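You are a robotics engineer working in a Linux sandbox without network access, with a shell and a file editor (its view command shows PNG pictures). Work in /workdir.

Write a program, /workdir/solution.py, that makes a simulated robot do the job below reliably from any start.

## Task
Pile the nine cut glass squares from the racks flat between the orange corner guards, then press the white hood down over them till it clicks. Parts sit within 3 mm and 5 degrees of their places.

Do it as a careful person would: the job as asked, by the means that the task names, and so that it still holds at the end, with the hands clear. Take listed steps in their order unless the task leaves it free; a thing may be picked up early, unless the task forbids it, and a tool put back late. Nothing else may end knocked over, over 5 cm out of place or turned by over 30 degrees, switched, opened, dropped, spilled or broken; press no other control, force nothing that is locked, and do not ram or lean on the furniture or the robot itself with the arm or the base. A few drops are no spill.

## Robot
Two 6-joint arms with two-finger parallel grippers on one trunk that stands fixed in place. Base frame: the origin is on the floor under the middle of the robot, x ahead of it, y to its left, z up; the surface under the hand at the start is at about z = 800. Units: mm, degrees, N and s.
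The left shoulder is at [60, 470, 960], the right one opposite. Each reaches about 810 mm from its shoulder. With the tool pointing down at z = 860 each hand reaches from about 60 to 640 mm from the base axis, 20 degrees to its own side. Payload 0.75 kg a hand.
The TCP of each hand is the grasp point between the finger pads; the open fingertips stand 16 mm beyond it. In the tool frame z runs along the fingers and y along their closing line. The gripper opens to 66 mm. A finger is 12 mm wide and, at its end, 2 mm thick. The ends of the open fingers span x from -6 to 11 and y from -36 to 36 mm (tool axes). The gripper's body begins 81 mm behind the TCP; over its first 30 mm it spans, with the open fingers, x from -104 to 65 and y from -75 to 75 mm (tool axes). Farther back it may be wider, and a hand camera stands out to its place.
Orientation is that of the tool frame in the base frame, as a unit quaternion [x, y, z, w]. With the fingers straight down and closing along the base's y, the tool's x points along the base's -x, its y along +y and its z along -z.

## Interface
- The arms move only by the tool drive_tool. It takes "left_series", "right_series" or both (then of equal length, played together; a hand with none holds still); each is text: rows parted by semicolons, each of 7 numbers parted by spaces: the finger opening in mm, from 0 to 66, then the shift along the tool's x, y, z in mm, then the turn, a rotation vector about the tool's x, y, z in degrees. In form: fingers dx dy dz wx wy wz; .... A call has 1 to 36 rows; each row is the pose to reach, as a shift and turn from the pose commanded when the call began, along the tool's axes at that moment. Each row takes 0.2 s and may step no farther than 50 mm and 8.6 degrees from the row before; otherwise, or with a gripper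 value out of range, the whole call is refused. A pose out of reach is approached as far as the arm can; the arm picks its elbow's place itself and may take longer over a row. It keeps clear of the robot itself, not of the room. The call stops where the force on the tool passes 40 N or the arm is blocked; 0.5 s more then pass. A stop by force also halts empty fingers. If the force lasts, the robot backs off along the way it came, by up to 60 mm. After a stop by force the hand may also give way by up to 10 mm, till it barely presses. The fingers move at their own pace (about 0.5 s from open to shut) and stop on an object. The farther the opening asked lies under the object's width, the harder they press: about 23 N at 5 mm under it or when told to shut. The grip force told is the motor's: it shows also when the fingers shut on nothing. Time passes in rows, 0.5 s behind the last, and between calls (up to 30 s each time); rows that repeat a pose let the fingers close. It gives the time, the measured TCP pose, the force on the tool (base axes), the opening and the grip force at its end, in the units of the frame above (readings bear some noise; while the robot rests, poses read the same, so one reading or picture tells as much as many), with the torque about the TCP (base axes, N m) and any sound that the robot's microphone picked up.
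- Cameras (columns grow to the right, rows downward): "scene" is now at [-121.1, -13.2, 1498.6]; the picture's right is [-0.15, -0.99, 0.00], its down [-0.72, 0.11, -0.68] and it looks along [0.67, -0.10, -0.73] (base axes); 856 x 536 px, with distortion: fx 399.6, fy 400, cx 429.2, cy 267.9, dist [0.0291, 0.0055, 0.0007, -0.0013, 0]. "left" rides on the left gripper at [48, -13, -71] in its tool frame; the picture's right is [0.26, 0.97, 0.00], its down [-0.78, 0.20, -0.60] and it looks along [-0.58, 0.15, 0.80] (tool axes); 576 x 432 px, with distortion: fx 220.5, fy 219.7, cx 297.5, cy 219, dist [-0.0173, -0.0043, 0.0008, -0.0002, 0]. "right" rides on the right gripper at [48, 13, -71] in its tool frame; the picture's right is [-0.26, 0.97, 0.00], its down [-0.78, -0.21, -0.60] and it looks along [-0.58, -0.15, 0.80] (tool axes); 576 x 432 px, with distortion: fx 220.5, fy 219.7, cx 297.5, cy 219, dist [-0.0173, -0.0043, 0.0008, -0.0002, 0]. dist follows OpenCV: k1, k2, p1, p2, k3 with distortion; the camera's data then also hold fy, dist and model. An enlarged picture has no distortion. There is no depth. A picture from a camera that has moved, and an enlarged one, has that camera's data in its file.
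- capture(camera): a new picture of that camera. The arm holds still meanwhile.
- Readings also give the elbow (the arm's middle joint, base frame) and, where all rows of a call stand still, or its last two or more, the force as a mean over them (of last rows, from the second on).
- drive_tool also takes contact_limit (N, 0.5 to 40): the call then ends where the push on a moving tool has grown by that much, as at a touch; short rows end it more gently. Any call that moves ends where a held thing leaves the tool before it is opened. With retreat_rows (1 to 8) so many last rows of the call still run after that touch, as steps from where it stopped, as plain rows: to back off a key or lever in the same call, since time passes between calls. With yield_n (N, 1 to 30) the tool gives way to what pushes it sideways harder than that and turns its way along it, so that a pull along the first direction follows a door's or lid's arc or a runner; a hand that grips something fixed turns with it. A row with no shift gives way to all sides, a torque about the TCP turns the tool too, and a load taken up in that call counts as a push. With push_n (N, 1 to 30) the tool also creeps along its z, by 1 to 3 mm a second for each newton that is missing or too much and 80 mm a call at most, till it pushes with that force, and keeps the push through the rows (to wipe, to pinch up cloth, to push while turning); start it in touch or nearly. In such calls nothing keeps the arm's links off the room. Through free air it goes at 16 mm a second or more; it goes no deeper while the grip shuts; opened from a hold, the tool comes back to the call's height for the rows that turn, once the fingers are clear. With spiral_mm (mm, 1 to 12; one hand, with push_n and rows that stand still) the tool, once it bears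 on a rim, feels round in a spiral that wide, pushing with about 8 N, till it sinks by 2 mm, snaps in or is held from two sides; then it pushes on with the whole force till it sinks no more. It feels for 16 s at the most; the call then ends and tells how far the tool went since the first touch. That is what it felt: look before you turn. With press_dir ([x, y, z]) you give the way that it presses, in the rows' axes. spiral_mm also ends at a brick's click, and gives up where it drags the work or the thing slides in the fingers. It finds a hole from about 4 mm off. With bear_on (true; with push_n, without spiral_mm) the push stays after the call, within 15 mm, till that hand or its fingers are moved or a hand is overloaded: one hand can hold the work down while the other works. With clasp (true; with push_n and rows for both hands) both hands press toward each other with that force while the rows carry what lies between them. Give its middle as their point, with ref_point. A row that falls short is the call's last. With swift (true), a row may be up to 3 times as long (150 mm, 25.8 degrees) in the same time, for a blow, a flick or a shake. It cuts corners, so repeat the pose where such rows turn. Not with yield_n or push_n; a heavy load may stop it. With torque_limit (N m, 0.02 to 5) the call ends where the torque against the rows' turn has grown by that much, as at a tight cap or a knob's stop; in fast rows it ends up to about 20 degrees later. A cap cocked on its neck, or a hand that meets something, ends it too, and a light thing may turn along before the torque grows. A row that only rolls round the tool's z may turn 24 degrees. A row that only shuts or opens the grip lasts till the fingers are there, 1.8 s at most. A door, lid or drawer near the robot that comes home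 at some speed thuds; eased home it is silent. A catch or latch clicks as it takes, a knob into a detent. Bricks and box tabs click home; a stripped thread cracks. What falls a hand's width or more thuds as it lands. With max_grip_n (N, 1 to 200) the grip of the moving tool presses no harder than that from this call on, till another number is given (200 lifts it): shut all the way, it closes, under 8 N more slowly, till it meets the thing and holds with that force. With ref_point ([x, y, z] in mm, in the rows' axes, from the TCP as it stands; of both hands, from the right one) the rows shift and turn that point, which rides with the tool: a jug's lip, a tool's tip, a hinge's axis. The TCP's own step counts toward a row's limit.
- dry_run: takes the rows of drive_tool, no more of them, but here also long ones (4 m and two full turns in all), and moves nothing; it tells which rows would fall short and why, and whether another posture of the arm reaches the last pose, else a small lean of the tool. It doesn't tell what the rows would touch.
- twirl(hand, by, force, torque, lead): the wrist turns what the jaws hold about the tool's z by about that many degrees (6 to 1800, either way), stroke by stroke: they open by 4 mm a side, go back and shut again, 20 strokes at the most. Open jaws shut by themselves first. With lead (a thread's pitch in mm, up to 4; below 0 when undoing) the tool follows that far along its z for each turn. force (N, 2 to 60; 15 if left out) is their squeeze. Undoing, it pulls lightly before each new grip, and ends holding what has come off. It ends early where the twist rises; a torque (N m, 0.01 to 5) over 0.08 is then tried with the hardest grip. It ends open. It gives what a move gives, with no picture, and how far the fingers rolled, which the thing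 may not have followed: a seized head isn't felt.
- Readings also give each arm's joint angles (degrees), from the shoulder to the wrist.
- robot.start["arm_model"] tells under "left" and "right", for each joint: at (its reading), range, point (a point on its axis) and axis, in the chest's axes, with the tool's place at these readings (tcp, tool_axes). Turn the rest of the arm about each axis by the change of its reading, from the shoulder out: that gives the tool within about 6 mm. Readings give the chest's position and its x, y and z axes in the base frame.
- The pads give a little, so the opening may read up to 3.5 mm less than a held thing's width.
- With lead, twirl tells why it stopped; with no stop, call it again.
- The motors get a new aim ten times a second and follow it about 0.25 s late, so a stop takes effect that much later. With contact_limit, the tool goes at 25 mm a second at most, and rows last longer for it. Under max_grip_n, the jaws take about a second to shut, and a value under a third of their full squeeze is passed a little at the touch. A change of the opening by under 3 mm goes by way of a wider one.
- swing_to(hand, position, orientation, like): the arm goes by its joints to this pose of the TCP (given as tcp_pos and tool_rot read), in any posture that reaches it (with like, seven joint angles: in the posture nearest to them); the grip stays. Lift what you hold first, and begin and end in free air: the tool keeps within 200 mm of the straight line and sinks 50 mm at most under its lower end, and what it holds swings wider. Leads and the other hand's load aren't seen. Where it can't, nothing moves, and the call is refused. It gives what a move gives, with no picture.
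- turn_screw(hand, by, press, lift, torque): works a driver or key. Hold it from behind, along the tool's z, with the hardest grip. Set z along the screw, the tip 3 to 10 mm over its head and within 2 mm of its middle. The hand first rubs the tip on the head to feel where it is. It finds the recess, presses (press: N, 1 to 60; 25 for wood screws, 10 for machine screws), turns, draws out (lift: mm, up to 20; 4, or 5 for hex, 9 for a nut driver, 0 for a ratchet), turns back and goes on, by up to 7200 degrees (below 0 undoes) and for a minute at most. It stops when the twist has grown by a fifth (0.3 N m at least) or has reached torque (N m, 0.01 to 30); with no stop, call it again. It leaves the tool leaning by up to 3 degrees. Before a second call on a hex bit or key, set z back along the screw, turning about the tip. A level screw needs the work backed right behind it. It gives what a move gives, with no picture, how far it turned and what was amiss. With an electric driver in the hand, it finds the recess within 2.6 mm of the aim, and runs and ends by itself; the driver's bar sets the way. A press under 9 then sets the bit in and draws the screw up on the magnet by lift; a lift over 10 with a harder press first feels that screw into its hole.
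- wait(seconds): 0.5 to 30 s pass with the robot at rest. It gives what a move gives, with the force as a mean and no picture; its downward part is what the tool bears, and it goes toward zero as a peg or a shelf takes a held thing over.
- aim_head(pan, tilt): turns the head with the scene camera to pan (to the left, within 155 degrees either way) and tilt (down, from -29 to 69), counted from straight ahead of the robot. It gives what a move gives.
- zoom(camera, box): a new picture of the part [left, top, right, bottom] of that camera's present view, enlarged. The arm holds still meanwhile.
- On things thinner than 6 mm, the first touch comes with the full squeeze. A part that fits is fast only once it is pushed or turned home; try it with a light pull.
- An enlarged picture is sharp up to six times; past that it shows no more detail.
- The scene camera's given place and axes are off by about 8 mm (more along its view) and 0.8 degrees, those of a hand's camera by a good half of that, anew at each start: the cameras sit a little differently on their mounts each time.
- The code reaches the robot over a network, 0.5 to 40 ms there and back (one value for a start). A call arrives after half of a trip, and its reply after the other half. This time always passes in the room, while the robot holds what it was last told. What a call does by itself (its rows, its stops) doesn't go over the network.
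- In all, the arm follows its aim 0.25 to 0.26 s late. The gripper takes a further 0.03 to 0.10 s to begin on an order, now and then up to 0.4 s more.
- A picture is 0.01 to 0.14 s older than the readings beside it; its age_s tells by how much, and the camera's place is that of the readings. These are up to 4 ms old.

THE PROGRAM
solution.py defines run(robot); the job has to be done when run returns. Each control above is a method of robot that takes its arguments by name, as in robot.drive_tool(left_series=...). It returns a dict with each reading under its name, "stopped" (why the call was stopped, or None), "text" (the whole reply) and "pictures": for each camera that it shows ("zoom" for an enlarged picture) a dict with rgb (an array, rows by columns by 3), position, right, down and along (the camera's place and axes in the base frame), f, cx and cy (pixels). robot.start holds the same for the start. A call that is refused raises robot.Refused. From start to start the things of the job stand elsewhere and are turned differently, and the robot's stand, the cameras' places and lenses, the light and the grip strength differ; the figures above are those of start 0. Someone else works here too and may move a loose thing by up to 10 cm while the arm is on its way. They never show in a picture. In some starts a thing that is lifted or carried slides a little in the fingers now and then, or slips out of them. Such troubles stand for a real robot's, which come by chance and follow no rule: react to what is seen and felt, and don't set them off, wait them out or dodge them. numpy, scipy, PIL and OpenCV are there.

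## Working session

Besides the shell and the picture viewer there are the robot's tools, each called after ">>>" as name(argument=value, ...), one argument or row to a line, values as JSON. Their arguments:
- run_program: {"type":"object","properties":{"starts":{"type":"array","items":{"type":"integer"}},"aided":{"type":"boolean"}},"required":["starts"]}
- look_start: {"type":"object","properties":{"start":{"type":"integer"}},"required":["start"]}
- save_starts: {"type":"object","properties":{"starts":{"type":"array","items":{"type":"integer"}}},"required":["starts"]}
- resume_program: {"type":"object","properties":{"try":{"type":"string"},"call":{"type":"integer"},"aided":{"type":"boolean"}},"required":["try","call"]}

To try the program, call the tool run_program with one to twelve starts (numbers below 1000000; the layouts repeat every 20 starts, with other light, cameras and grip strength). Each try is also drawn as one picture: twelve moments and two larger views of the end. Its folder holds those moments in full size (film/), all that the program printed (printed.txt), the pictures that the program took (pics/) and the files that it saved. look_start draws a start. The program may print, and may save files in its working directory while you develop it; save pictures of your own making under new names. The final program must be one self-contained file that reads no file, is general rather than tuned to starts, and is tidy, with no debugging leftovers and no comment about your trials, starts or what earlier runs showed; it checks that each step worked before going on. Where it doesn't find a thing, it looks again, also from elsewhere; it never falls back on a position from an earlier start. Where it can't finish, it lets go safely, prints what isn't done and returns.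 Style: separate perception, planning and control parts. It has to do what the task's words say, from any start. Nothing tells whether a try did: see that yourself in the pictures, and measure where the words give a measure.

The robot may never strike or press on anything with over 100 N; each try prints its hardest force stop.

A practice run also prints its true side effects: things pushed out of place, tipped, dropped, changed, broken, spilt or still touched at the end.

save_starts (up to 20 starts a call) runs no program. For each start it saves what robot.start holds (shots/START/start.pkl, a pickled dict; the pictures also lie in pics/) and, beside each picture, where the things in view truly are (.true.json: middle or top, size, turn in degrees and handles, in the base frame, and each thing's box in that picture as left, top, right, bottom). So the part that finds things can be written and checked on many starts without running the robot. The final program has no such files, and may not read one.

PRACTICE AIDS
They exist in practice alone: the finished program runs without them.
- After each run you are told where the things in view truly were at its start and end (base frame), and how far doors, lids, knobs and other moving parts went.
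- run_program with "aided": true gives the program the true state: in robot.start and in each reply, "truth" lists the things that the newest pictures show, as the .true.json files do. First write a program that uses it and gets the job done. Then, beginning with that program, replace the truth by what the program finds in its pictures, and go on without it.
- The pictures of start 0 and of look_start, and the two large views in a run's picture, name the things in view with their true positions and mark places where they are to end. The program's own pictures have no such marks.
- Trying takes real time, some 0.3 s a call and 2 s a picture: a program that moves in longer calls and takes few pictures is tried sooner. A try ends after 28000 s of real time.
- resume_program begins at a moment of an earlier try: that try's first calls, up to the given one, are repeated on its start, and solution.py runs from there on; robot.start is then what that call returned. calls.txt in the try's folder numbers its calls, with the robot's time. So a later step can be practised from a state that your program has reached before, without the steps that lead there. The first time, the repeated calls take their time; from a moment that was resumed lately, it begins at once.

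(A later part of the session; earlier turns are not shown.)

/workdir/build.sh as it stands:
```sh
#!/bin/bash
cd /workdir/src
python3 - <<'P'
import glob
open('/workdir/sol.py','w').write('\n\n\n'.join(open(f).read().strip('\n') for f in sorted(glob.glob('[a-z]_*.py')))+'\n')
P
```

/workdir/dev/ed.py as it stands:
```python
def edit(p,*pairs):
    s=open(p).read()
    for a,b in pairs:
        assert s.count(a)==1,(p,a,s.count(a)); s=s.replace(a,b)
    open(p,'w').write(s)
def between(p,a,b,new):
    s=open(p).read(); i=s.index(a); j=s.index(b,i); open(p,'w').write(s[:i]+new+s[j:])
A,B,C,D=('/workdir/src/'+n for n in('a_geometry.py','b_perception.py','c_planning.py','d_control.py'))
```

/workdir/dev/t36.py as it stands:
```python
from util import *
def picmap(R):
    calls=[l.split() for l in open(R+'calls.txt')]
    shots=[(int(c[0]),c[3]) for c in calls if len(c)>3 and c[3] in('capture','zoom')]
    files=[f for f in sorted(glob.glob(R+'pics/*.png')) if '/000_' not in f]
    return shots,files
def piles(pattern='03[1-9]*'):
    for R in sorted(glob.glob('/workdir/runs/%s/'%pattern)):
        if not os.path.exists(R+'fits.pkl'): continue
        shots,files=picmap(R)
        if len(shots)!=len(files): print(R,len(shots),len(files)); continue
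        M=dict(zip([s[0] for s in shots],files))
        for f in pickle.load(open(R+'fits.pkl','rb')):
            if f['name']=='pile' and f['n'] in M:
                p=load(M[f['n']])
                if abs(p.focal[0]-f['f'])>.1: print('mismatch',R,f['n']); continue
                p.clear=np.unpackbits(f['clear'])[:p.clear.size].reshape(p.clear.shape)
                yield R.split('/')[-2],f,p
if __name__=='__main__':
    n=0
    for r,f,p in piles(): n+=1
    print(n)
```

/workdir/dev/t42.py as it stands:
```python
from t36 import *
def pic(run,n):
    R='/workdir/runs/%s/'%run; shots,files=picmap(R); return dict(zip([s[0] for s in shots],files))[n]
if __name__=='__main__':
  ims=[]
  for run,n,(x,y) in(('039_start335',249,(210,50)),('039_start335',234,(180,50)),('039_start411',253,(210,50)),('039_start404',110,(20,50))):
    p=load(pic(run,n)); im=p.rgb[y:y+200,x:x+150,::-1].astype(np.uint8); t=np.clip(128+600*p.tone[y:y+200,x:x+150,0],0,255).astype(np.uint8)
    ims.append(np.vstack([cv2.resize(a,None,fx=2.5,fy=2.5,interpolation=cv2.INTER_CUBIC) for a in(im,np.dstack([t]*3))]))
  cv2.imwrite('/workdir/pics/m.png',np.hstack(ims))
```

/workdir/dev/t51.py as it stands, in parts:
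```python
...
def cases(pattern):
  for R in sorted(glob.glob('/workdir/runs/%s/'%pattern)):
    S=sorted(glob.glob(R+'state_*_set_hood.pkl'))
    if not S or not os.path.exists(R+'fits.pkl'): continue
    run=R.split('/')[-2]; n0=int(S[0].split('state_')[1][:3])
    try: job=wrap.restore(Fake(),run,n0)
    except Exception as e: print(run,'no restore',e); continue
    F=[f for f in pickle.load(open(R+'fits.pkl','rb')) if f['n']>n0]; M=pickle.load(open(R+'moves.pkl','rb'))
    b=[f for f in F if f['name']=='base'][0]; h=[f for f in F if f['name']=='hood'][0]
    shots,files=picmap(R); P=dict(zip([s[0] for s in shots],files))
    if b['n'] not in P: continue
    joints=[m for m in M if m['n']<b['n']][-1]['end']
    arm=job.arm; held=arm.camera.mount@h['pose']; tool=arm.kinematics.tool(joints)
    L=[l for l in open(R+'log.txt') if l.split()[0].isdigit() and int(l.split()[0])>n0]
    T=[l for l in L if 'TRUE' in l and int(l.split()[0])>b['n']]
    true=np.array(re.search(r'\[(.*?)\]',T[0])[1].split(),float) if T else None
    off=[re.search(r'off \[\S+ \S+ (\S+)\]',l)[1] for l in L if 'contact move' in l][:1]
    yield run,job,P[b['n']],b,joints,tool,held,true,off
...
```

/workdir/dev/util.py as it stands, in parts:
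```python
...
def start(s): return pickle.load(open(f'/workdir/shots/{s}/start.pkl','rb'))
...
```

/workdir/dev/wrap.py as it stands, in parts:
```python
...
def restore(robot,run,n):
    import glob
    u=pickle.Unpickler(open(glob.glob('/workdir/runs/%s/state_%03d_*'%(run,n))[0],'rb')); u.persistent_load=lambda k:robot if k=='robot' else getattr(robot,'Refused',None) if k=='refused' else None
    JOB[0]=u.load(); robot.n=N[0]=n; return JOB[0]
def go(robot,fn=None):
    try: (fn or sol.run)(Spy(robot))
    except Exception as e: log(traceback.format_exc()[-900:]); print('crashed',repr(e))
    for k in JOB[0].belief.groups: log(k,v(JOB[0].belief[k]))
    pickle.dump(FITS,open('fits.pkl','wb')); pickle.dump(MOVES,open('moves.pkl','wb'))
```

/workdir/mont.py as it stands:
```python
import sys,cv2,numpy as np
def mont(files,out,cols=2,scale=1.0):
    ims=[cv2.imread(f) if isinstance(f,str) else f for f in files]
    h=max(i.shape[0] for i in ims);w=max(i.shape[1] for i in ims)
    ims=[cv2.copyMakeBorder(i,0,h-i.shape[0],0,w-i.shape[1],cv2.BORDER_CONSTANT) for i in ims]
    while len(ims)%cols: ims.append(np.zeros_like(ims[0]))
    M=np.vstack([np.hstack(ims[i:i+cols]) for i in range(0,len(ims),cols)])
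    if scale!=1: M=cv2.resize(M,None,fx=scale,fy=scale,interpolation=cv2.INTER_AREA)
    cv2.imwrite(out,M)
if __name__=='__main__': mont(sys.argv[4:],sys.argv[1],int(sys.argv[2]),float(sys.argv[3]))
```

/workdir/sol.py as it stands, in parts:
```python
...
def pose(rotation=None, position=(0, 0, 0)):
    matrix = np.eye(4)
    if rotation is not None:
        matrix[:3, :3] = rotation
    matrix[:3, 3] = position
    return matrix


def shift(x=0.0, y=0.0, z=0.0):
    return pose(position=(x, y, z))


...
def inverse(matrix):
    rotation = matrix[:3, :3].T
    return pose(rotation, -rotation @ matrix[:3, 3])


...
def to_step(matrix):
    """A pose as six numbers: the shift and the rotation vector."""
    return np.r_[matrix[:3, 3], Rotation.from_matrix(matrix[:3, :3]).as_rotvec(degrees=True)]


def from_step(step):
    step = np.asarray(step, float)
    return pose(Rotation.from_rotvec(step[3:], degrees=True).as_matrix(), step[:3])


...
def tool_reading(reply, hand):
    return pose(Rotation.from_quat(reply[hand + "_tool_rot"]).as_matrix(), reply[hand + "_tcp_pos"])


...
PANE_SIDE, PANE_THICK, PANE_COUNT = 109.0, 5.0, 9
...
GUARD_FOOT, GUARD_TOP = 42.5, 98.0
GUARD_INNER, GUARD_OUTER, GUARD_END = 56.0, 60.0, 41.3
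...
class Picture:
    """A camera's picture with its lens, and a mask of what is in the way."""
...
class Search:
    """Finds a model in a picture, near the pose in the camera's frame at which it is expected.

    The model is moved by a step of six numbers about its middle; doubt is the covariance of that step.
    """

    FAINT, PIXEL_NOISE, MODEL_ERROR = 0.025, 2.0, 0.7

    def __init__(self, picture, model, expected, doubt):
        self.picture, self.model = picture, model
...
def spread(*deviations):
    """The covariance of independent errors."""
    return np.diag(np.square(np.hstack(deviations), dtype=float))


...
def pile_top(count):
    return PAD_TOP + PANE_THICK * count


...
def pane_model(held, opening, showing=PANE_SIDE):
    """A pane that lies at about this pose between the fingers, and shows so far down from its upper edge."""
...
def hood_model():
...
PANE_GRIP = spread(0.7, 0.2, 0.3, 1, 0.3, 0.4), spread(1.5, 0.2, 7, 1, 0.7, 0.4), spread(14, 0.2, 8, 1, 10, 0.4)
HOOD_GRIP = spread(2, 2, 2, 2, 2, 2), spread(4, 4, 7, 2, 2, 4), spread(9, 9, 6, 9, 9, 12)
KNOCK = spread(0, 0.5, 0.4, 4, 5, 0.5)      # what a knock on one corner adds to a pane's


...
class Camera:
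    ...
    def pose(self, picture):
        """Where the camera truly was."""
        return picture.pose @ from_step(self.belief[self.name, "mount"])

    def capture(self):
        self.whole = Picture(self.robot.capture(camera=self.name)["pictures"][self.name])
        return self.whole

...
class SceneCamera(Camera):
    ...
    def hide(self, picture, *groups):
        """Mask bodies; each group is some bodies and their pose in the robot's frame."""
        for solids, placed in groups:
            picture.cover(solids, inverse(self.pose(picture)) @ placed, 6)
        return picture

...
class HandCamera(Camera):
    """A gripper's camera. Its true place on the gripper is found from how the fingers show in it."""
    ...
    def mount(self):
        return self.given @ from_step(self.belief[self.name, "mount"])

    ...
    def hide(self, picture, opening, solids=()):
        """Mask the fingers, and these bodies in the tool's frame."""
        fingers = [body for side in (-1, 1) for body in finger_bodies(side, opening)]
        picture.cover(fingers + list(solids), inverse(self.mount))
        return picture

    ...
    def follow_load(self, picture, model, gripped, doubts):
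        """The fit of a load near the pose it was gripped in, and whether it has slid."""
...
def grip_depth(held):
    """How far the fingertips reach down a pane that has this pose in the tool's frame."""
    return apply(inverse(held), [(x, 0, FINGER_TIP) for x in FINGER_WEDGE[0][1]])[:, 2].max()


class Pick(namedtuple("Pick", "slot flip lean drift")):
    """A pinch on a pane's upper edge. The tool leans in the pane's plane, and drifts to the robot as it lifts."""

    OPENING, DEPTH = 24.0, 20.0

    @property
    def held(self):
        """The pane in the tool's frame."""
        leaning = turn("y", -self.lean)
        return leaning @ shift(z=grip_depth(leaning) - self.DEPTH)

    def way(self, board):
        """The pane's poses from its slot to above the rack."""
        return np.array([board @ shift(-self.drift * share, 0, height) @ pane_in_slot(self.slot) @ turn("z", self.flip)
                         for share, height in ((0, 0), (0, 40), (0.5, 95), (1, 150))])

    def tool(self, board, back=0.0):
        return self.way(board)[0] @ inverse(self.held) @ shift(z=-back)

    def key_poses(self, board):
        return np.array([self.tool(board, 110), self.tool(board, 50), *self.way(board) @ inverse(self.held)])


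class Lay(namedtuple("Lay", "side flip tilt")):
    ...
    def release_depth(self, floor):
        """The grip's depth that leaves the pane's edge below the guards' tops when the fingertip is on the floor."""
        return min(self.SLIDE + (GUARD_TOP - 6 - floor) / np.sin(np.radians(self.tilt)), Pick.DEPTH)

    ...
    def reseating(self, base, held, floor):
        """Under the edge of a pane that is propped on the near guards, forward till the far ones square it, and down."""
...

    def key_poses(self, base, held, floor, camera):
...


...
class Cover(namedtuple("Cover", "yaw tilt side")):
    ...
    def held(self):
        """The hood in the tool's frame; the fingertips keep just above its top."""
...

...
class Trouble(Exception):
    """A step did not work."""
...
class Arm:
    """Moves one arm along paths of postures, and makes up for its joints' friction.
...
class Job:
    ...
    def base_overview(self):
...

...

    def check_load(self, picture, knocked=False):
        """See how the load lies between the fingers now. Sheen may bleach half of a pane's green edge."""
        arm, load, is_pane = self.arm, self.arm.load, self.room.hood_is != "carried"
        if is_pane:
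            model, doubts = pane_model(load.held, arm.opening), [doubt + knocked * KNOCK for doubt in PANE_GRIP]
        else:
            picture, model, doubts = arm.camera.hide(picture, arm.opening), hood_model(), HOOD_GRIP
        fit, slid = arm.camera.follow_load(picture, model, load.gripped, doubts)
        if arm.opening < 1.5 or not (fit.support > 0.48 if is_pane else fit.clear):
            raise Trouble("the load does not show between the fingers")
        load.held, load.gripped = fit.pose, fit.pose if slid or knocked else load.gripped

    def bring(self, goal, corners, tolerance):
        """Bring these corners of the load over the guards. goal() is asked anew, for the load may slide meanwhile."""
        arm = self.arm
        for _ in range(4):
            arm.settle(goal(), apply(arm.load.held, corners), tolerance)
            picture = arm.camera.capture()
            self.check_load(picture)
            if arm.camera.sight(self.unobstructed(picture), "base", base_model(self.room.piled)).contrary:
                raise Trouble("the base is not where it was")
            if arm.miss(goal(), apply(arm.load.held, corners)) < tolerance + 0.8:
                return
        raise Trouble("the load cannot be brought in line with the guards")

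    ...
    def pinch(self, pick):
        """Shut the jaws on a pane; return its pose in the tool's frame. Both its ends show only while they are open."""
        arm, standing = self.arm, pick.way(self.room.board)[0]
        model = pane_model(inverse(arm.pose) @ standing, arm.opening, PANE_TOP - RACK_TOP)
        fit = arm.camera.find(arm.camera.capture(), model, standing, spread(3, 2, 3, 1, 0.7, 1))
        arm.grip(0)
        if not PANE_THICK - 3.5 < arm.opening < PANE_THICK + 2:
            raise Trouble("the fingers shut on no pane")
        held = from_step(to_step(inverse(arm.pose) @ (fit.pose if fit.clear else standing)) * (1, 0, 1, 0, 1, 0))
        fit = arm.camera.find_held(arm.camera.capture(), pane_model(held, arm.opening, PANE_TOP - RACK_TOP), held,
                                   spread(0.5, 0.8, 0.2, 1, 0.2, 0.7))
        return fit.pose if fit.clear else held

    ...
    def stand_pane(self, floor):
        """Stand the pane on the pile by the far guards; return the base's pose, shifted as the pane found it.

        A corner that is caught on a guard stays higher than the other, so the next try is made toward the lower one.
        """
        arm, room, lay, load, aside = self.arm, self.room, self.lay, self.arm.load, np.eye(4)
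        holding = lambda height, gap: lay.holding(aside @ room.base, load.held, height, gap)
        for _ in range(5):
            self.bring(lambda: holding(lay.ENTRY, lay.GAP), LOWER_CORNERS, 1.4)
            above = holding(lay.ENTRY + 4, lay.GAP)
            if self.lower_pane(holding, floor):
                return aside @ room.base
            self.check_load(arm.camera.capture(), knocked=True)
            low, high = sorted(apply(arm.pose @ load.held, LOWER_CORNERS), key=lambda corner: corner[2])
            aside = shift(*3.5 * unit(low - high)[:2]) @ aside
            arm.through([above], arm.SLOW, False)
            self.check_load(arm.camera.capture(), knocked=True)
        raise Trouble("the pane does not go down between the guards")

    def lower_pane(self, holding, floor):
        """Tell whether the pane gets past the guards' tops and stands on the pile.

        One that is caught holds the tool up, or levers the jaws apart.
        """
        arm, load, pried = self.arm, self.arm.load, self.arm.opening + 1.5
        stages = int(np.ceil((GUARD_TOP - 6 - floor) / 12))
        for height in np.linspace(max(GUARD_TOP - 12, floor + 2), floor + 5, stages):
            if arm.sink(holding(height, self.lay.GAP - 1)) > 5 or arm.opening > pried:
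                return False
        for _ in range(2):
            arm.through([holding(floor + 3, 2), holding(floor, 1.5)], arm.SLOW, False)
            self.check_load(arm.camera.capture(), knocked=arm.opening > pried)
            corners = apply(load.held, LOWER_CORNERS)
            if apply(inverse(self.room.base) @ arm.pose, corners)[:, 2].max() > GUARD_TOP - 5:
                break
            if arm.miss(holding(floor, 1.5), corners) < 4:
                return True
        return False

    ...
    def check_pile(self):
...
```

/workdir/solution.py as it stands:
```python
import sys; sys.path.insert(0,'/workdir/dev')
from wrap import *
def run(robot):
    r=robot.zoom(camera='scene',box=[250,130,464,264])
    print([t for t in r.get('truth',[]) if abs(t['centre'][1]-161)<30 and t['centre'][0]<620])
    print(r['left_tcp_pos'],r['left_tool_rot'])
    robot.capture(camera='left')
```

```bash
cd /workdir/dev && python3 - <<'P'
from ed import *
between(C,'    def reseating(self, base, held, floor):','    def key_poses(self, base, held, floor, camera)','''    def reseating(self, base, held, floor):
        """Under the edge of a pane that is propped on the near guards, forward till the far ones square it, down."""
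        rise, under, arc = GUARD_TOP - floor, max(GUARD_TOP - 13, floor + 8), self.arc(held, floor)
        edge = GUARD_INNER - PANE_THICK * rise / PANE_SIDE - np.sqrt(PANE_SIDE ** 2 - rise ** 2)
        ahead = edge + np.interp(rise, (13, 53), (1, 9)) + (GUARD_TOP - under) / np.tan(np.radians(self.tilt))
        return self.reaching(base, held, [(-82, under + 60), (-82, under), (ahead, under), *arc[arc[:, 1] < under - 3]])

''')
P
cd .. && ./build.sh && OMP_NUM_THREADS=1 python3 - <<'P'
from sol import *
np.set_printoptions(precision=1,suppress=True,linewidth=200)
class L(Lay):
    def reaching(self,base,held,places): return np.array(places)
for tilt in (26,45,60,72):
  for n in (0,4,7,8):
    lay=L(0,0,tilt); floor=pile_top(n); held=Pick((0,0),0,0,0).held; held=held@shift(z=-(lay.release_depth(floor)-20))
    print(tilt,floor,round(grip_depth(held),1),lay.reseating(0,held,floor)[2:5].ravel())
P
cat > dev/exp_629.py <<'P'
import sys; sys.path.insert(0,'/workdir/dev')
from wrap import *
def fn(robot):
    job=restore(robot,'046_start629',54); arm=job.arm
    job.scene.whole=Picture(robot.capture(camera='scene')['pictures']['scene'])
    _t=Arm.through
    def through(s,tools,speed,free=True):
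        if speed==Arm.SLOW/2 and len(tools)>5:
            _t(s,tools[:1],speed,free); job.base_overview(); tools=tools[1:]
        _t(s,tools,speed,free)
    Arm.through=through
    print(job.check_pile())
def run(robot): go(robot,fn)
P
cp dev/exp_629.py solution.py
```

```text
26 45.0 20.0 [ -6.   85.  -40.8  56.9 -40.9  55.8]
26 65.0 20.0 [-17.7  85.  -40.8  76.9 -40.9  75.8]
26 80.0 20.0 [-29.8  88.  -39.6  84.3 -39.3  83.3]
26 85.0 20.0 [-41.6  93.  -38.9  89.3 -38.6  88.3]
45 45.0 20.0 [-19.7  85.  -36.6  79.7 -38.1  76. ]
45 65.0 20.0 [-31.4  85.  -42.4  80.8 -43.1  76.9]
45 80.0 20.0 [-40.3  88.  -41.4  84.  -41.4  80. ]
45 85.0 14.9 [-46.8  93.  -44.3  89.3 -44.1  85. ]
60 45.0 20.0 [-25.2  85.  -37.9  81.5 -40.4  75.7]
60 65.0 20.0 [-36.9  85.  -45.6  77.6 -46.7  71.3]
60 80.0 18.9 [-44.6  88.  -45.   80. ]
60 85.0 13.1 [-48.9  93.  -47.1  85. ]
72 45.0 20.0 [-28.5  85.  -42.2  76.9 -45.1  69.2]
72 65.0 20.0 [-40.2  85.  -47.4  81.3 -49.1  73.2]
72 80.0 17.6 [-47.1  88.  -48.   80. ]
72 85.0 12.4 [-50.2  93.  -48.8  85. ]
```

>>> resume_program(
  try="046_start629",
  call=54,
)

```text
start 629: the program ran to its end; ended at 151 s after 17 calls; force stops 0; side effects: none; picture: runs/049_start629/film.png
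truly, at the start (base frame, mm): square packing base middle [570.0, 161.0, 858.0], turned 26.0 degrees; cut glass square middle [406.0, 339.0, 871.0], turned -92.0 degrees; cut glass square middle [442.0, 338.0, 871.0], turned -92.0 degrees; cut glass square middle [478.0, 337.0, 871.0], turned -92.0 degrees; cut glass square middle [514.0, 335.0, 871.0], turned -92.0 degrees; cut glass square middle [550.0, 334.0, 871.0], turned -92.0 degrees; cut glass square middle [586.0, 333.0, 871.0], turned -92.0 degrees; cut glass square middle [366.0, -60.0, 871.0], turned -92.0 degrees; cut glass square middle [402.0, -61.0, 871.0], turned -92.0 degrees; cut glass square middle [438.0, -62.0, 871.0], turned -92.0 degrees; white packing hood middle [553.0, -31.0, 855.0], turned 163.0 degrees; first square of the single glass strip middle [352.0, -297.0, 802.0], turned -91.0 degrees; packing board middle [489.0, 136.0, 818.0], turned -92.0 degrees; top square of the stack middle [725.0, 365.0, 973.0], turned -89.0 degrees; stacked glass square middle [724.0, 367.0, 963.0], turned -90.0 degrees; stacked glass square middle [727.0, 365.0, 968.0], turned -90.0 degrees
truly, at the end (base frame, mm): square packing base middle [570.0, 161.0, 858.0], turned 27.0 degrees; cut glass square middle [570.0, 160.0, 882.0], turned -54.0 degrees; cut glass square middle [442.0, 338.0, 871.0], turned -92.0 degrees; cut glass square middle [478.0, 337.0, 871.0], turned -92.0 degrees; cut glass square middle [514.0, 335.0, 871.0], turned -92.0 degrees; cut glass square middle [550.0, 334.0, 871.0], turned -92.0 degrees; cut glass square middle [586.0, 333.0, 871.0], turned -92.0 degrees; cut glass square middle [366.0, -60.0, 871.0], turned -92.0 degrees; cut glass square middle [402.0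, -61.0, 871.0], turned -92.0 degrees; cut glass square middle [438.0, -62.0, 871.0], turned -92.0 degrees; white packing hood middle [553.0, -31.0, 855.0], turned 163.0 degrees; single glass square middle [358.0, -467.0, 802.0], turned -83.0 degrees; first square of the single glass strip middle [352.0, -297.0, 802.0], turned -91.0 degrees; second square of the single glass strip middle [461.0, -299.0, 802.0], turned -91.0 degrees
58 reseating
crashed Trouble('the last pane does not lie flat')
```

```bash
cd /workdir && cat runs/049_start629/log.txt | cut -c1-180 | head -30; ls runs/049_start629/pics/*.png; python3 mont.py pics/m.png 2 1.0 $(ls runs/049_start629/pics/*zoom.png | tail -4)
```

```text
56 base [0.6 -0.3 -1.0 0.1 0.3 -0.0] sup 0.93/288 z2 1 prior [2.2 1.7 1.5 0.4 0.4 0.8] 0.5s
56 pile [-0.8 -0.7 -4.1 -0.1 -1.1 0.1] sup 0.83/118 z2 11 prior [0.8 0.8 3.0 0.4 0.4 0.7] 0.3s
56 pile [-0.5 -0.6 -4.4 -0.3 -1.4 -0.1] sup 0.81/118 z2 3 prior [0.8 0.8 3.0 2.5 2.5 0.7] 0.4s
58 base [0.1 -0.0 -0.3 0.1 0.2 0.0] sup 0.93/288 z2 0 prior [1.8 1.7 1.1 0.3 0.3 0.8] 0.5s
58 pile [-0.8 -0.7 -4.1 -0.1 -1.1 0.1] sup 0.82/118 z2 11 prior [0.8 0.8 3.0 0.4 0.4 0.7] 0.3s
58 pile [-0.5 -0.5 -4.4 -0.4 -1.5 -0.1] sup 0.78/117 z2 3 prior [0.8 0.8 3.0 2.5 2.5 0.7] 0.2s
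58 SAID reseating
61 base [0.4 -0.5 -0.3 0.1 0.5 0.1] sup 0.88/265 z2 2 prior [1.3 1.2 1.2 0.4 0.3 0.4] 0.3s
64 settle 2 moves, miss 0.8
65 contact move, off [-2.8 -3.5 -0.0] 0.4 deg op 66.0 0.2
67 contact move, off [-0.2 -1.3 -0.5] 0.3 deg op 65.5 0.1
68 contact move, off [1.5 2.0 4.3] 0.6 deg op 65.9 0.8
71 base [0.2 -0.0 -0.0 0.0 0.1 0.1] sup 0.93/290 z2 0 prior [1.8 1.6 1.0 0.3 0.3 0.7] 0.4s
71 pile [-0.9 -1.0 -4.2 -0.1 -0.9 0.0] sup 0.71/117 z2 10 prior [0.8 0.8 3.0 0.4 0.4 0.7] 0.3s
71 pile [-0.6 -0.9 -4.2 -0.6 -1.5 -0.2] sup 0.72/117 z2 4 prior [0.8 0.8 3.0 2.5 2.5 0.7] 0.3s
Traceback (most recent call last):
  File "/workdir/dev/wrap.py", line 78, in go
    try: (fn or sol.run)(Spy(robot))
         ~~~~~~~~~~~~~~~^^^^^^^^^^^^
  File "solution.py", line 12, in fn
    print(job.check_pile())
          ~~~~~~~~~~~~~~^^
  File "/workdir/dev/wrap.py", line 13, in g
    r=f(*a,**k); after(r,c,*a,**k); return r
  File "/workdir/sol.py", line 1597, in check_pile
    raise Trouble("the last pane does not lie flat")
sol.Trouble: the last pane does not lie flat

level [809.3]
('scene', 'mount') [0.6 4.5 -5.5 0.7 -0.2 0.1]
runs/049_start629/pics/073_scene.png
runs/049_start629/pics/074_zoom.png
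runs/049_start629/pics/077_zoom.png
runs/049_start629/pics/080_left.png
runs/049_start629/pics/081_zoom.png
runs/049_start629/pics/087_zoom.png
runs/049_start629/pics/094_zoom.png
```

View /workdir/pics/m.png

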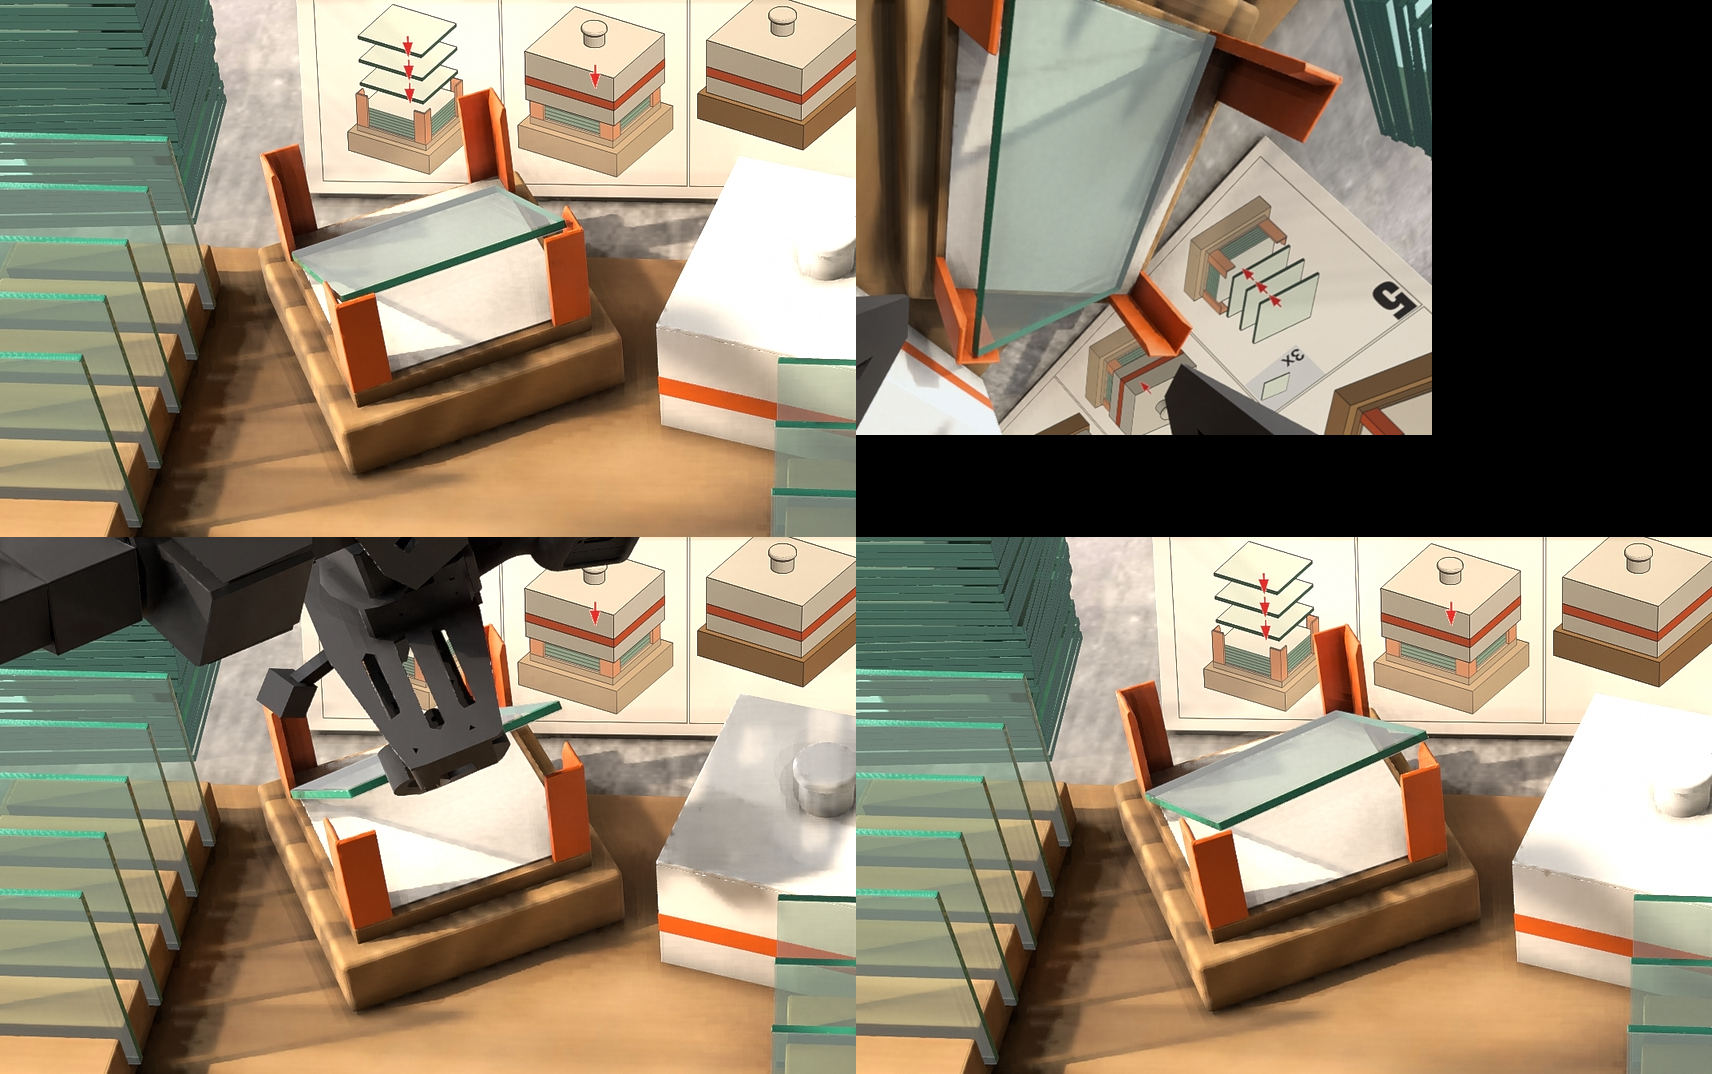

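```bash
cd /workdir && python3 - <<'P'
import glob,re
for f in sorted(glob.glob('runs/0[34]*/log.txt')):
    L=open(f).read().split('\n')
    for i,l in enumerate(L):
        m=re.match(r'(\d+) held change \[(.*?)\] in base \[(.*?)\]',l)
        if m and len(m[3].split())==6:
            c=[float(x) for x in m[2].split()]
            if abs(c[3])>2.0:
                op=[x for x in L[max(0,i-8):i] if 'contact move' in x][-1:]
                print(f.split('/')[1],m[1],c,op[0][op[0].index('off'):] if op else '',L[i-3][L[i-3].index('sup'):][:22] if 'sup' in L[i-3] else '')
P
python3 mont.py pics/m.png 3 1.0 runs/046_start629/o0{33,35,37,41}_pane.jpg
```

```text
033_start49 61 [0.9, -0.9, 0.1, -3.5, -4.7, -1.0] off [0.1 -0.1 7.3] 0.7 deg op 5.0 20.2 sup 0.96/211 z2 18 pri
033_start49 63 [-0.7, 0.8, -0.0, 2.8, 2.9, 0.8] off [-0.5 -0.6 -0.8] 0.2 deg op 4.6 20.2 sup 1.00/154 z2 14 pri
033_start49 72 [0.6, -0.6, 0.1, -2.3, -3.0, -0.8] off [1.1 -0.9 8.5] 1.2 deg op 4.4 20.0 sup 0.96/206 z2 7 prio
033_start49 141 [1.4, -1.0, 0.1, -4.0, -5.0, -1.3] off [0.6 -0.5 6.7] 0.7 deg op 4.8 20.0 sup 0.97/212 z2 27 pri
033_start49 143 [-1.2, 0.9, 0.1, 3.3, 3.6, 1.0] off [-0.6 -0.0 -1.8] 0.2 deg op 4.7 20.3 sup 0.98/153 z2 20 pri
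033_start49 206 [-0.2, -0.4, 0.1, -2.1, -1.2, -0.5] off [0.7 -1.5 8.1] 0.9 deg op 4.7 19.7 sup 0.98/183 z2 6 prio
033_start49 214 [-0.1, -0.5, 0.0, -2.1, -1.0, -1.0] off [0.4 -1.7 7.9] 0.8 deg op 4.6 20.2 sup 0.98/185 z2 8 prio
033_start49 252 [-0.0, -0.1, -0.1, -2.2, 0.0, 0.1] off [-0.8 0.2 1.6] 0.4 deg op 4.7 20.1 sup 0.94/194 z2 8 prio
033_start58 106 [0.4, 0.6, 0.1, 2.2, -1.8, 0.7] off [2.1 1.0 8.4] 1.2 deg op 4.4 33.3 sup 0.91/181 z2 3 prio
033_start58 209 [0.0, -0.5, 0.4, -2.4, -0.4, -0.8] off [-0.1 -0.4 5.5] 0.7 deg op 4.4 32.8 sup 0.96/140 z2 14 pri
034_start42 77 [0.2, -0.3, 0.1, -2.7, 2.0, -1.0] off [-0.3 -0.6 7.4] 1.1 deg op 4.6 33.2 sup 0.96/172 z2 3 prio
034_start42 650 [0.5, 0.0, 0.1, 2.2, 0.1, -0.0]  sup 0.99/147 z2 6 prio
034_start49 34 [-0.2, -0.8, 0.4, -2.6, 1.8, 1.3] off [0.2 -1.4 7.1] 1.1 deg op 4.7 19.4 sup 0.98/213 z2 4 prio
034_start49 36 [0.4, 0.6, 0.2, 2.1, -0.6, -1.0] off [-0.8 -0.9 1.0] 0.5 deg op 4.5 20.0 sup 0.99/142 z2 3 prio
034_start49 70 [0.7, -0.8, -0.1, -3.1, -3.4, -0.9] off [0.7 -0.6 7.9] 1.1 deg op 4.9 19.9 sup 0.97/208 z2 4 prio
034_start49 72 [-0.3, 0.7, 0.1, 2.4, 1.4, 0.9] off [-1.0 -0.2 -0.8] 0.3 deg op 4.5 20.5 sup 0.99/154 z2 4 prio
034_start49 76 [0.5, -0.7, 0.0, -2.4, -2.6, -1.0] off [1.6 -0.6 8.7] 1.2 deg op 4.5 20.3 sup 0.96/208 z2 3 prio
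034_start49 78 [-0.3, 0.6, 0.1, 2.3, 1.4, 0.8] off [-0.6 -0.3 -1.6] 0.2 deg op 4.7 20.1 sup 1.00/152 z2 2 prio
034_start58 352 [0.6, 0.1, 0.1, 2.2, 0.1, -0.1]  sup 0.81/142 z2 7 prio
039_start402 70 [0.1, 0.2, 2.9, 2.1, 0.1, 0.0] off [-0.3 -0.5 0.1] 0.2 deg op 4.6 20.7 sup 0.77/202 z2 9 prio
039_start402 103 [-0.1, -0.2, -0.1, -2.1, 0.0, 0.2] off [-0.4 0.5 0.4] 0.0 deg op 4.5 20.4 sup 0.77/204 z2 7 prio
039_start408 36 [0.2, -0.6, 0.0, -2.2, -0.6, -1.1] off [1.2 -2.5 7.4] 1.3 deg op 4.6 31.1 sup 0.90/175 z2 4 prio
039_start408 232 [-0.4, 0.2, -0.1, 2.3, -0.1, -0.2] off [-0.2 0.3 -0.1] 0.7 deg op 4.1 31.4 sup 0.91/187 z2 8 prio
039_start408 261 [-0.6, 0.3, -0.1, 2.5, -0.1, -0.1] off [-1.0 -0.8 -0.6] 0.5 deg op 4.3 30.9 sup 0.90/192 z2 7 prio
039_start408 274 [-0.5, 0.2, -0.1, 2.4, -0.1, -0.2] off [0.1 1.0 1.8] 0.5 deg op 4.3 30.9 sup 0.88/190 z2 7 prio
042_start505 289 [-0.5, 0.4, 0.2, 2.2, 2.2, -0.1] off [1.6 0.6 5.5] 0.7 deg op 4.4 33.1 sup 0.87/121 z2 1 prio
042_start512 92 [0.4, 0.1, 0.1, 2.1, -0.0, -0.0]  sup 0.97/148 z2 1 prio
042_start512 166 [0.1, 0.2, 0.1, 2.4, 0.1, -0.0]  sup 0.98/145 z2 1 prio
046_start629 35 [-1.0, -0.0, 1.1, -4.6, -5.1, -0.5] off [1.4 -0.7 5.1] 0.6 deg op 4.8 24.3 sup 0.97/176 z2 2 prio
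046_start629 37 [-0.1, 0.2, -0.0, -3.3, 0.7, 0.6] off [-0.5 -0.2 -0.7] 0.5 deg op 4.7 24.2 sup 1.00/125 z2 2 prio
046_start632 189 [-0.2, 0.2, 0.1, 2.3, -0.1, -0.3] off [-1.5 1.2 -0.8] 0.5 deg op 4.4 22.3 sup 0.94/106 z2 4 prio
```

View /workdir/pics/m.png

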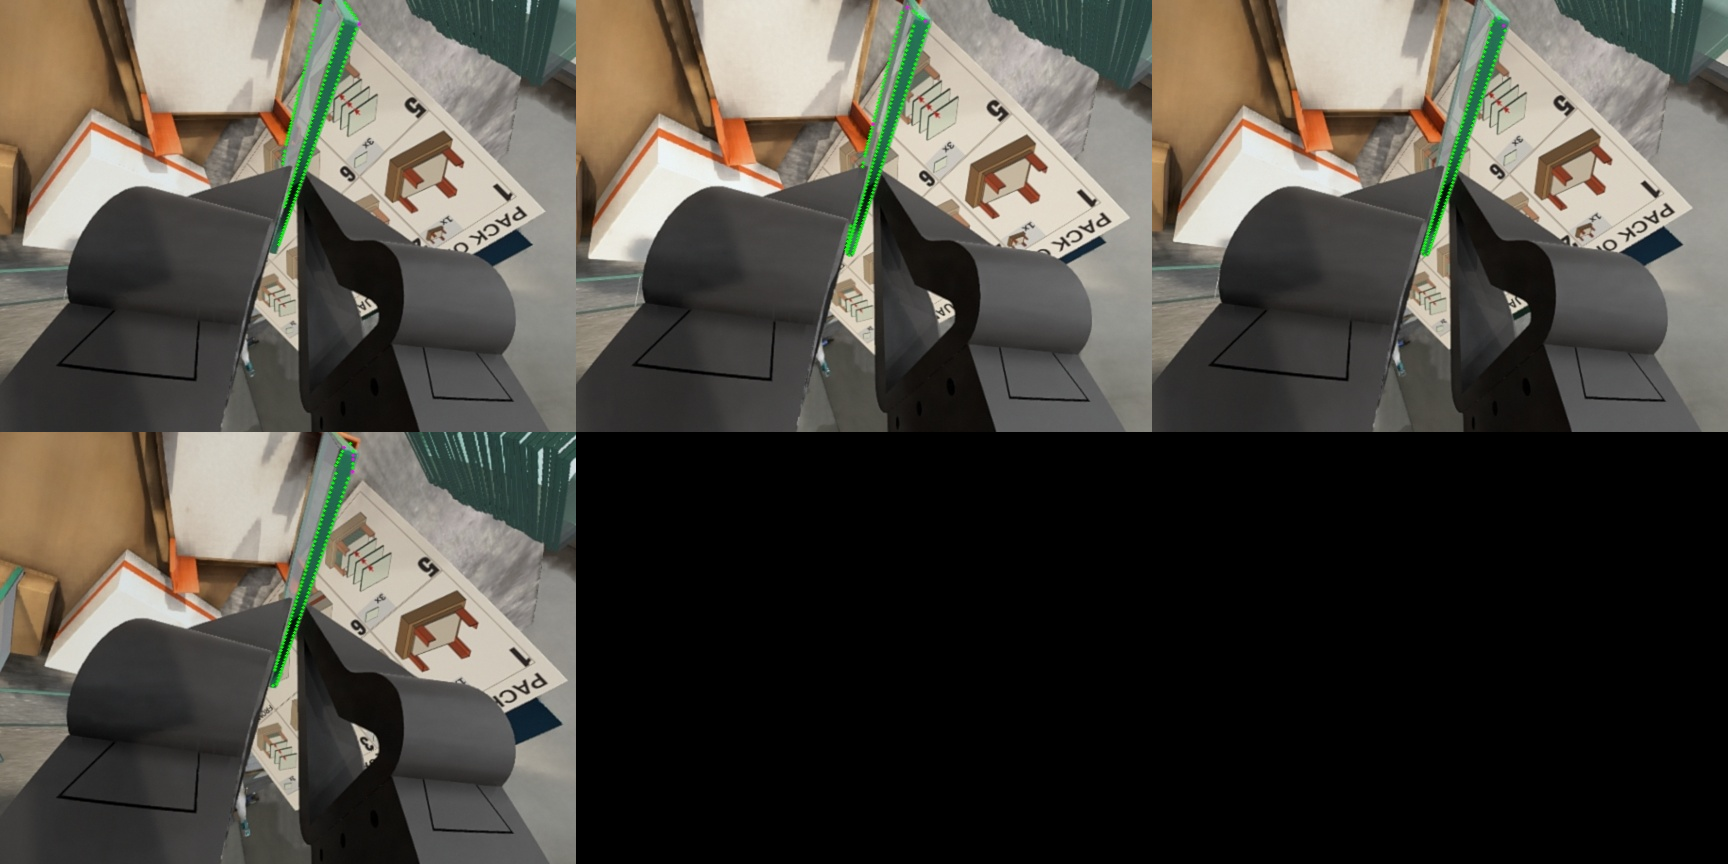

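```bash
cd /workdir/dev && python3 - <<'P'
from ed import *
edit(B,('''KNOCK = spread(0, 0.5, 0.4, 4, 5, 0.5)      # what a knock on one corner adds to a pane's
''','''# What is added to a pane's: after a knock on one corner, and while that corner is still pressed.
KNOCKED, PRESSED = spread(0, 0, 0.4, 0, 5, 0), spread(0, 0.5, 0.4, 4, 5, 0.5)
'''))
edit(C,('''class Pick(namedtuple''','''def along_pads(change):
    """The part of a change of pose, in the tool's frame, that a pane can make between flat pads."""
    return from_step(to_step(change) * (1, 0, 1, 0, 1, 0))


class Pick(namedtuple'''))
between(D,'    def check_load(self, picture, knocked=False):','    def bring(self','''    def check_load(self, picture, upset=0):
        """See how the load lies between the fingers now. Sheen may bleach half of a pane's green edge."""
        arm, load, is_pane = self.arm, self.arm.load, self.room.hood_is != "carried"
        if is_pane:
            model, doubts = pane_model(load.held, arm.opening), [doubt + upset for doubt in PANE_GRIP]
        else:
            picture, model, doubts = arm.camera.hide(picture, arm.opening), hood_model(), HOOD_GRIP
        fit, slid = arm.camera.follow_load(picture, model, load.gripped, doubts)
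        if arm.opening < 1.5 or not (fit.support > 0.48 if is_pane else fit.clear):
            raise Trouble("the load does not show between the fingers")
        load.held = fit.pose
        if slid or np.any(upset):
            load.gripped = along_pads(fit.pose @ inverse(load.gripped)) @ load.gripped if is_pane else fit.pose

''')
edit(D,('''        held = from_step(to_step(inverse(arm.pose) @ (fit.pose if fit.clear else standing)) * (1, 0, 1, 0, 1, 0))
''','''        held = along_pads(inverse(arm.pose) @ (fit.pose if fit.clear else standing))
'''),('''            self.check_load(arm.camera.capture(), knocked=True)
            low, high''','''            self.check_load(arm.camera.capture(), PRESSED)
            low, high'''),('''            self.check_load(arm.camera.capture(), knocked=True)
        raise Trouble("the pane does not go down''','''            self.check_load(arm.camera.capture(), KNOCKED)
        raise Trouble("the pane does not go down'''),
('knocked=arm.opening > pried)','PRESSED if arm.opening > pried else 0)'),
('''            self.check_load(arm.camera.capture(), knocked=True)
            if self.setbacks''','''            self.check_load(arm.camera.capture(), KNOCKED)
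            if self.setbacks'''))
P
cd .. && ./build.sh && grep -n "KNOCK\|PRESSED\|along_pads" sol.py; grep -c reseating runs/0[34]*/printed.txt | grep -v ":0"
cat > dev/t60.py <<'P'
from t42 import *
def seq(run):
    R='/workdir/runs/%s/'%run; shots,files=picmap(R); M=dict(zip([s[0] for s in shots],files))
    F=[f for f in pickle.load(open(R+'fits.pkl','rb')) if f['name']=='pane']
    by={}
    for f in F: by.setdefault(f['n'],[]).append(f)
    L=open(R+'log.txt').read().split('\n')
    hand=None; hands={}
    for l in L:
        w=l.split()
        if len(w)>3 and w[1]=='PICK': hand=w[3]
        if len(w)>1 and w[1]=='pane': hands[int(w[0])]=hand
    ns=sorted(by); g=None
    for i,n in enumerate(ns):
        fs=by[n]
        if len(fs)<3 or np.sqrt(fs[0]['doubt'][3,3])<3: continue
        if i+1<len(ns) and ns[i+1]==n+2 and np.sqrt(by[n+2][0]['doubt'][3,3])>3:
            # pressed look at n, free look at n+2
            h=hands[n]; mline=[l for l in L if l.startswith("('%s', 'mount')"%h)][0]
            st=start_of(R,h); cam=Cam(); cam.mount=st@from_step([float(x) for x in mline[mline.index('[')+1:-1].split()])
            gripped=cam.mount@fs[0]['expected']; held=gripped; out=[]
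            for k,up in((n,PRESSED),(n+2,KNOCKED),(ns[i+2],0)):
                fit,slid=HandCamera.follow_load(cam,load(M[k]),pane_model(held,4.7),gripped,[d+up for d in PANE_GRIP])
                old=cam.mount@by[k][0]['pose']
                out.append('%d new %s %.2f/%d (vs old firm %s)'%(k,to_step(inverse(cam.mount@fs[0]['expected'])@fit.pose).round(1)[[0,2,3,4]],fit.support,fit.sought.sum(),to_step(inverse(old)@fit.pose).round(1)[[3,4]]))
                held=fit.pose
                if slid or np.any(up): gripped=along_pads(fit.pose@inverse(gripped))@gripped
            print(run,*out,sep='\n    ')
class Cam:
    find_held=HandCamera.find_held
def start_of(R,h):
    return MOUNT_GIVEN[h]
s0=start(0); MOUNT_GIVEN={h:inverse(tool_reading(s0,h))@Picture(s0['pictures'][h]).pose for h in('left','right')}
for R in sorted(glob.glob('/workdir/runs/0[34]*/fits.pkl')):
    run=R.split('/')[-2]
    if run[:3] in('034','038','039','042','045','046'):
        try: seq(run)
        except Exception as e: print(run,'err',repr(e)[:80])
P
cd dev && OMP_NUM_THREADS=1 python3 t60.py 2>&1 | tail -90
```

```text
572:KNOCKED, PRESSED = spread(0, 0, 0.4, 0, 5, 0), spread(0, 0.5, 0.4, 4, 5, 0.5)
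876:def along_pads(change):
1411:            load.gripped = along_pads(fit.pose @ inverse(load.gripped)) @ load.gripped if is_pane else fit.pose
1509:        held = along_pads(inverse(arm.pose) @ (fit.pose if fit.clear else standing))
1549:            self.check_load(arm.camera.capture(), PRESSED)
1553:            self.check_load(arm.camera.capture(), KNOCKED)
1568:            self.check_load(arm.camera.capture(), PRESSED if arm.opening > pried else 0)
1778:            self.check_load(arm.camera.capture(), KNOCKED)
runs/037_start201/printed.txt:2
runs/046_start629/printed.txt:3
runs/049_start629/printed.txt:1
    726 new [-0.1  0.3 -0.3  0.2] 0.95/165 (vs old firm [0.  0.2])
    729 new [-0.1  0.3 -0.   0.2] 0.94/166 (vs old firm [0.  0.2])
034_start49
    34 new [-0.3  0.4 -2.2  1.9] 0.99/225 (vs old firm [-0.   0.1])
    36 new [-0.1  0.6 -0.1  1.4] 0.99/167 (vs old firm [0.  0.2])
    38 new [-0.1  0.7  0.   1.4] 0.98/209 (vs old firm [0.  0.2])
034_start49
    70 new [ 0.7  0.1 -2.7 -3.4] 0.92/218 (vs old firm [-0.  0.])
    72 new [ 0.5  0.3 -0.3 -2.5] 0.99/163 (vs old firm [ 0.  -0.5])
    74 new [ 0.5  0.3 -0.1 -2.4] 0.98/196 (vs old firm [ 0.  -0.4])
034_start49
    76 new [ 0.5  0.1 -2.2 -2.5] 0.94/218 (vs old firm [0.  0.1])
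    78 new [ 0.3  0.2  0.  -1.6] 0.98/163 (vs old firm [-0.  -0.4])
    82 new [ 0.3  0.2  0.3 -1.5] 0.97/196 (vs old firm [-0.  -0.4])
034_start49
    291 new [ 0.6  0.5  0.  -3.7] 0.98/178 (vs old firm [ 0.  -0.1])
    293 new [ 0.6  0.6 -0.6 -3.9] 0.95/195 (vs old firm [0.  0.4])
    296 new [ 0.6  0.5 -0.7 -3.9] 0.99/193 (vs old firm [0.  0.4])
034_start49
    444 new [ 0.1  0.2  0.7 -0.5] 0.92/189 (vs old firm [-0.  0.])
    446 new [ 0.1  0.3 -0.2 -0.7] 0.89/190 (vs old firm [-0.1  0. ])
    449 new [ 0.   0.3 -0.4 -0.8] 0.94/189 (vs old firm [-0.1 -0. ])
034_start49
    451 new [ 0.1  0.1  0.6 -0.6] 0.93/187 (vs old firm [-0.  0.])
    453 new [ 0.2  0.1  0.  -0.9] 0.94/188 (vs old firm [-0.  0.])
    455 new [ 0.1  0.2 -0.2 -1. ] 0.95/187 (vs old firm [-0. -0.])
034_start58
    36 new [-0.   0.2  1.1 -0.2] 0.89/171 (vs old firm [ 0. -0.])
    38 new [-0.   0.4  0.1 -0.1] 0.90/145 (vs old firm [-0.1 -0.4])
    41 new [-0.   0.5 -0.1 -0.1] 0.91/152 (vs old firm [-0.1 -0.4])
034_start58
    74 new [-0.2  0.2  1.3  1. ] 0.90/162 (vs old firm [-0. -0.])
    76 new [-0.2  0.4  0.1  1.1] 0.88/148 (vs old firm [-0.1  0.1])
    79 new [-0.2  0.4 -0.2  1.1] 0.89/152 (vs old firm [-0.1  0.1])
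034_start58
    443 new [ 0.1  0.2 -0.5 -0.4] 0.99/146 (vs old firm [ 0. -0.])
    445 new [ 0.1  0.3 -0.5 -0.6] 0.99/146 (vs old firm [-0.  -0.2])
    449 new [ 0.1  0.3 -0.5 -0.6] 0.98/148 (vs old firm [-0.  -0.2])
034_start58
    451 new [-0.1  0.  -0.8  0.4] 0.99/149 (vs old firm [ 0.  -0.1])
    453 new [-0.1  0.1 -0.3  0.4] 0.99/148 (vs old firm [0.  0.1])
    457 new [-0.1  0.1 -0.1  0.4] 0.99/148 (vs old firm [0.  0.1])
034_start58
    461 new [-0.7 -0.2 -0.4  3.3] 0.97/149 (vs old firm [-0.  -0.1])
    463 new [-0.8 -0.2  0.1  3.2] 0.98/147 (vs old firm [-0.   0.1])
    466 new [-0.8 -0.1  0.2  3.2] 0.97/146 (vs old firm [-0.  0.])
038_start312
    289 new [-0.2 -0.2 -0.4 -1. ] 0.92/155 (vs old firm [-0. -0.])
    291 new [-0.2 -0.3 -0.5 -1.2] 0.91/155 (vs old firm [-0.2 -0.2])
    294 new [-0.1 -0.4 -0.3 -1.2] 0.92/156 (vs old firm [-0.2 -0.2])
039_start335
    213 new [-0.6  3.1  1.4  3. ] 0.90/176 (vs old firm [-0.1 -2.6])
    215 new [-0.6  3.2 -0.3  6. ] 0.87/173 (vs old firm [0.  1.9])
    218 new [-0.7  3.2 -0.2  6. ] 0.84/174 (vs old firm [-0.   1.9])
039_start335
    266 new [ 0.   0.   0.2 -0.8] 0.68/168 (vs old firm [-0. -0.])
    268 new [-0.1 -0.   0.3 -0.4] 0.69/173 (vs old firm [0.2 0.3])
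    273 new [ 0.  -0.   0.2 -0.4] 0.69/169 (vs old firm [0.2 0.3])
039_start408
    36 new [ 0.4  0.  -2.1 -0.6] 0.84/188 (vs old firm [ 0. -0.])
    38 new [ 0.5  0.1 -0.5 -1. ] 1.00/133 (vs old firm [ 0.  -0.2])
    41 new [ 0.5  0.2 -0.3 -1. ] 0.99/146 (vs old firm [ 0.  -0.2])
039_start408
    264 new [ 0.2  0.1  0.8 -0.1] 0.90/183 (vs old firm [ 0. -0.])
    266 new [ 0.2  0.3  0.3 -0.2] 0.92/172 (vs old firm [-0.  0.])
    271 new [ 0.2  0.3  0.1 -0.2] 0.90/176 (vs old firm [-0.  0.])
039_start408
    277 new [ 0.2  0.2  0.5 -0.4] 0.93/180 (vs old firm [ 0. -0.])
    279 new [ 0.2  0.2 -0.1 -0.7] 0.92/174 (vs old firm [0. 0.])
    282 new [ 0.2  0.3 -0.3 -0.7] 0.92/179 (vs old firm [0. 0.])
039_start408
    284 new [-0.7  0.1 -0.1  3.5] 0.89/175 (vs old firm [0. 0.])
    286 new [-0.8  0.2  0.1  2.9] 0.89/175 (vs old firm [-0.   0.1])
    289 new [-0.8  0.2 -0.1  2.9] 0.90/174 (vs old firm [-0.   0.1])
039_start418
    258 new [-0.2  0.1 -1.3  0.4] 0.95/173 (vs old firm [0. 0.])
    260 new [-0.3  0.2 -1.2  0.2] 0.96/159 (vs old firm [ 0. -0.])
    263 new [-0.2  0.2 -0.3  0.3] 0.89/160 (vs old firm [ 0.1 -0. ])
042_start505
    289 new [-0.1  0.3  1.3  2.2] 0.95/110 (vs old firm [0. 0.])
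    291 new [0.1 0.3 0.9 2. ] 0.98/102 (vs old firm [-0.1 -0.3])
    298 new [0.1 0.4 0.4 2. ] 0.97/103 (vs old firm [-0.1 -0.3])
045_start612
    219 new [-0.1  0.2  0.8  1.6] 0.93/98 (vs old firm [ 0.  -0.1])
    221 new [-0.1  0.4  0.3  2. ] 0.94/99 (vs old firm [ 0.  -0.2])
    223 new [-0.   0.4  0.3  2. ] 0.94/98 (vs old firm [ 0.  -0.2])
046_start629
    35 new [ 0.1  0.1 -2.3 -3. ] 0.95/173 (vs old firm [ 0. -0.])
    37 new [ 0.2  0.2 -0.5 -2.9] 0.99/140 (vs old firm [7.3 1.5])
    41 new [ 0.2  0.3  0.1 -2.9] 0.98/163 (vs old firm [8.  1.4])
```

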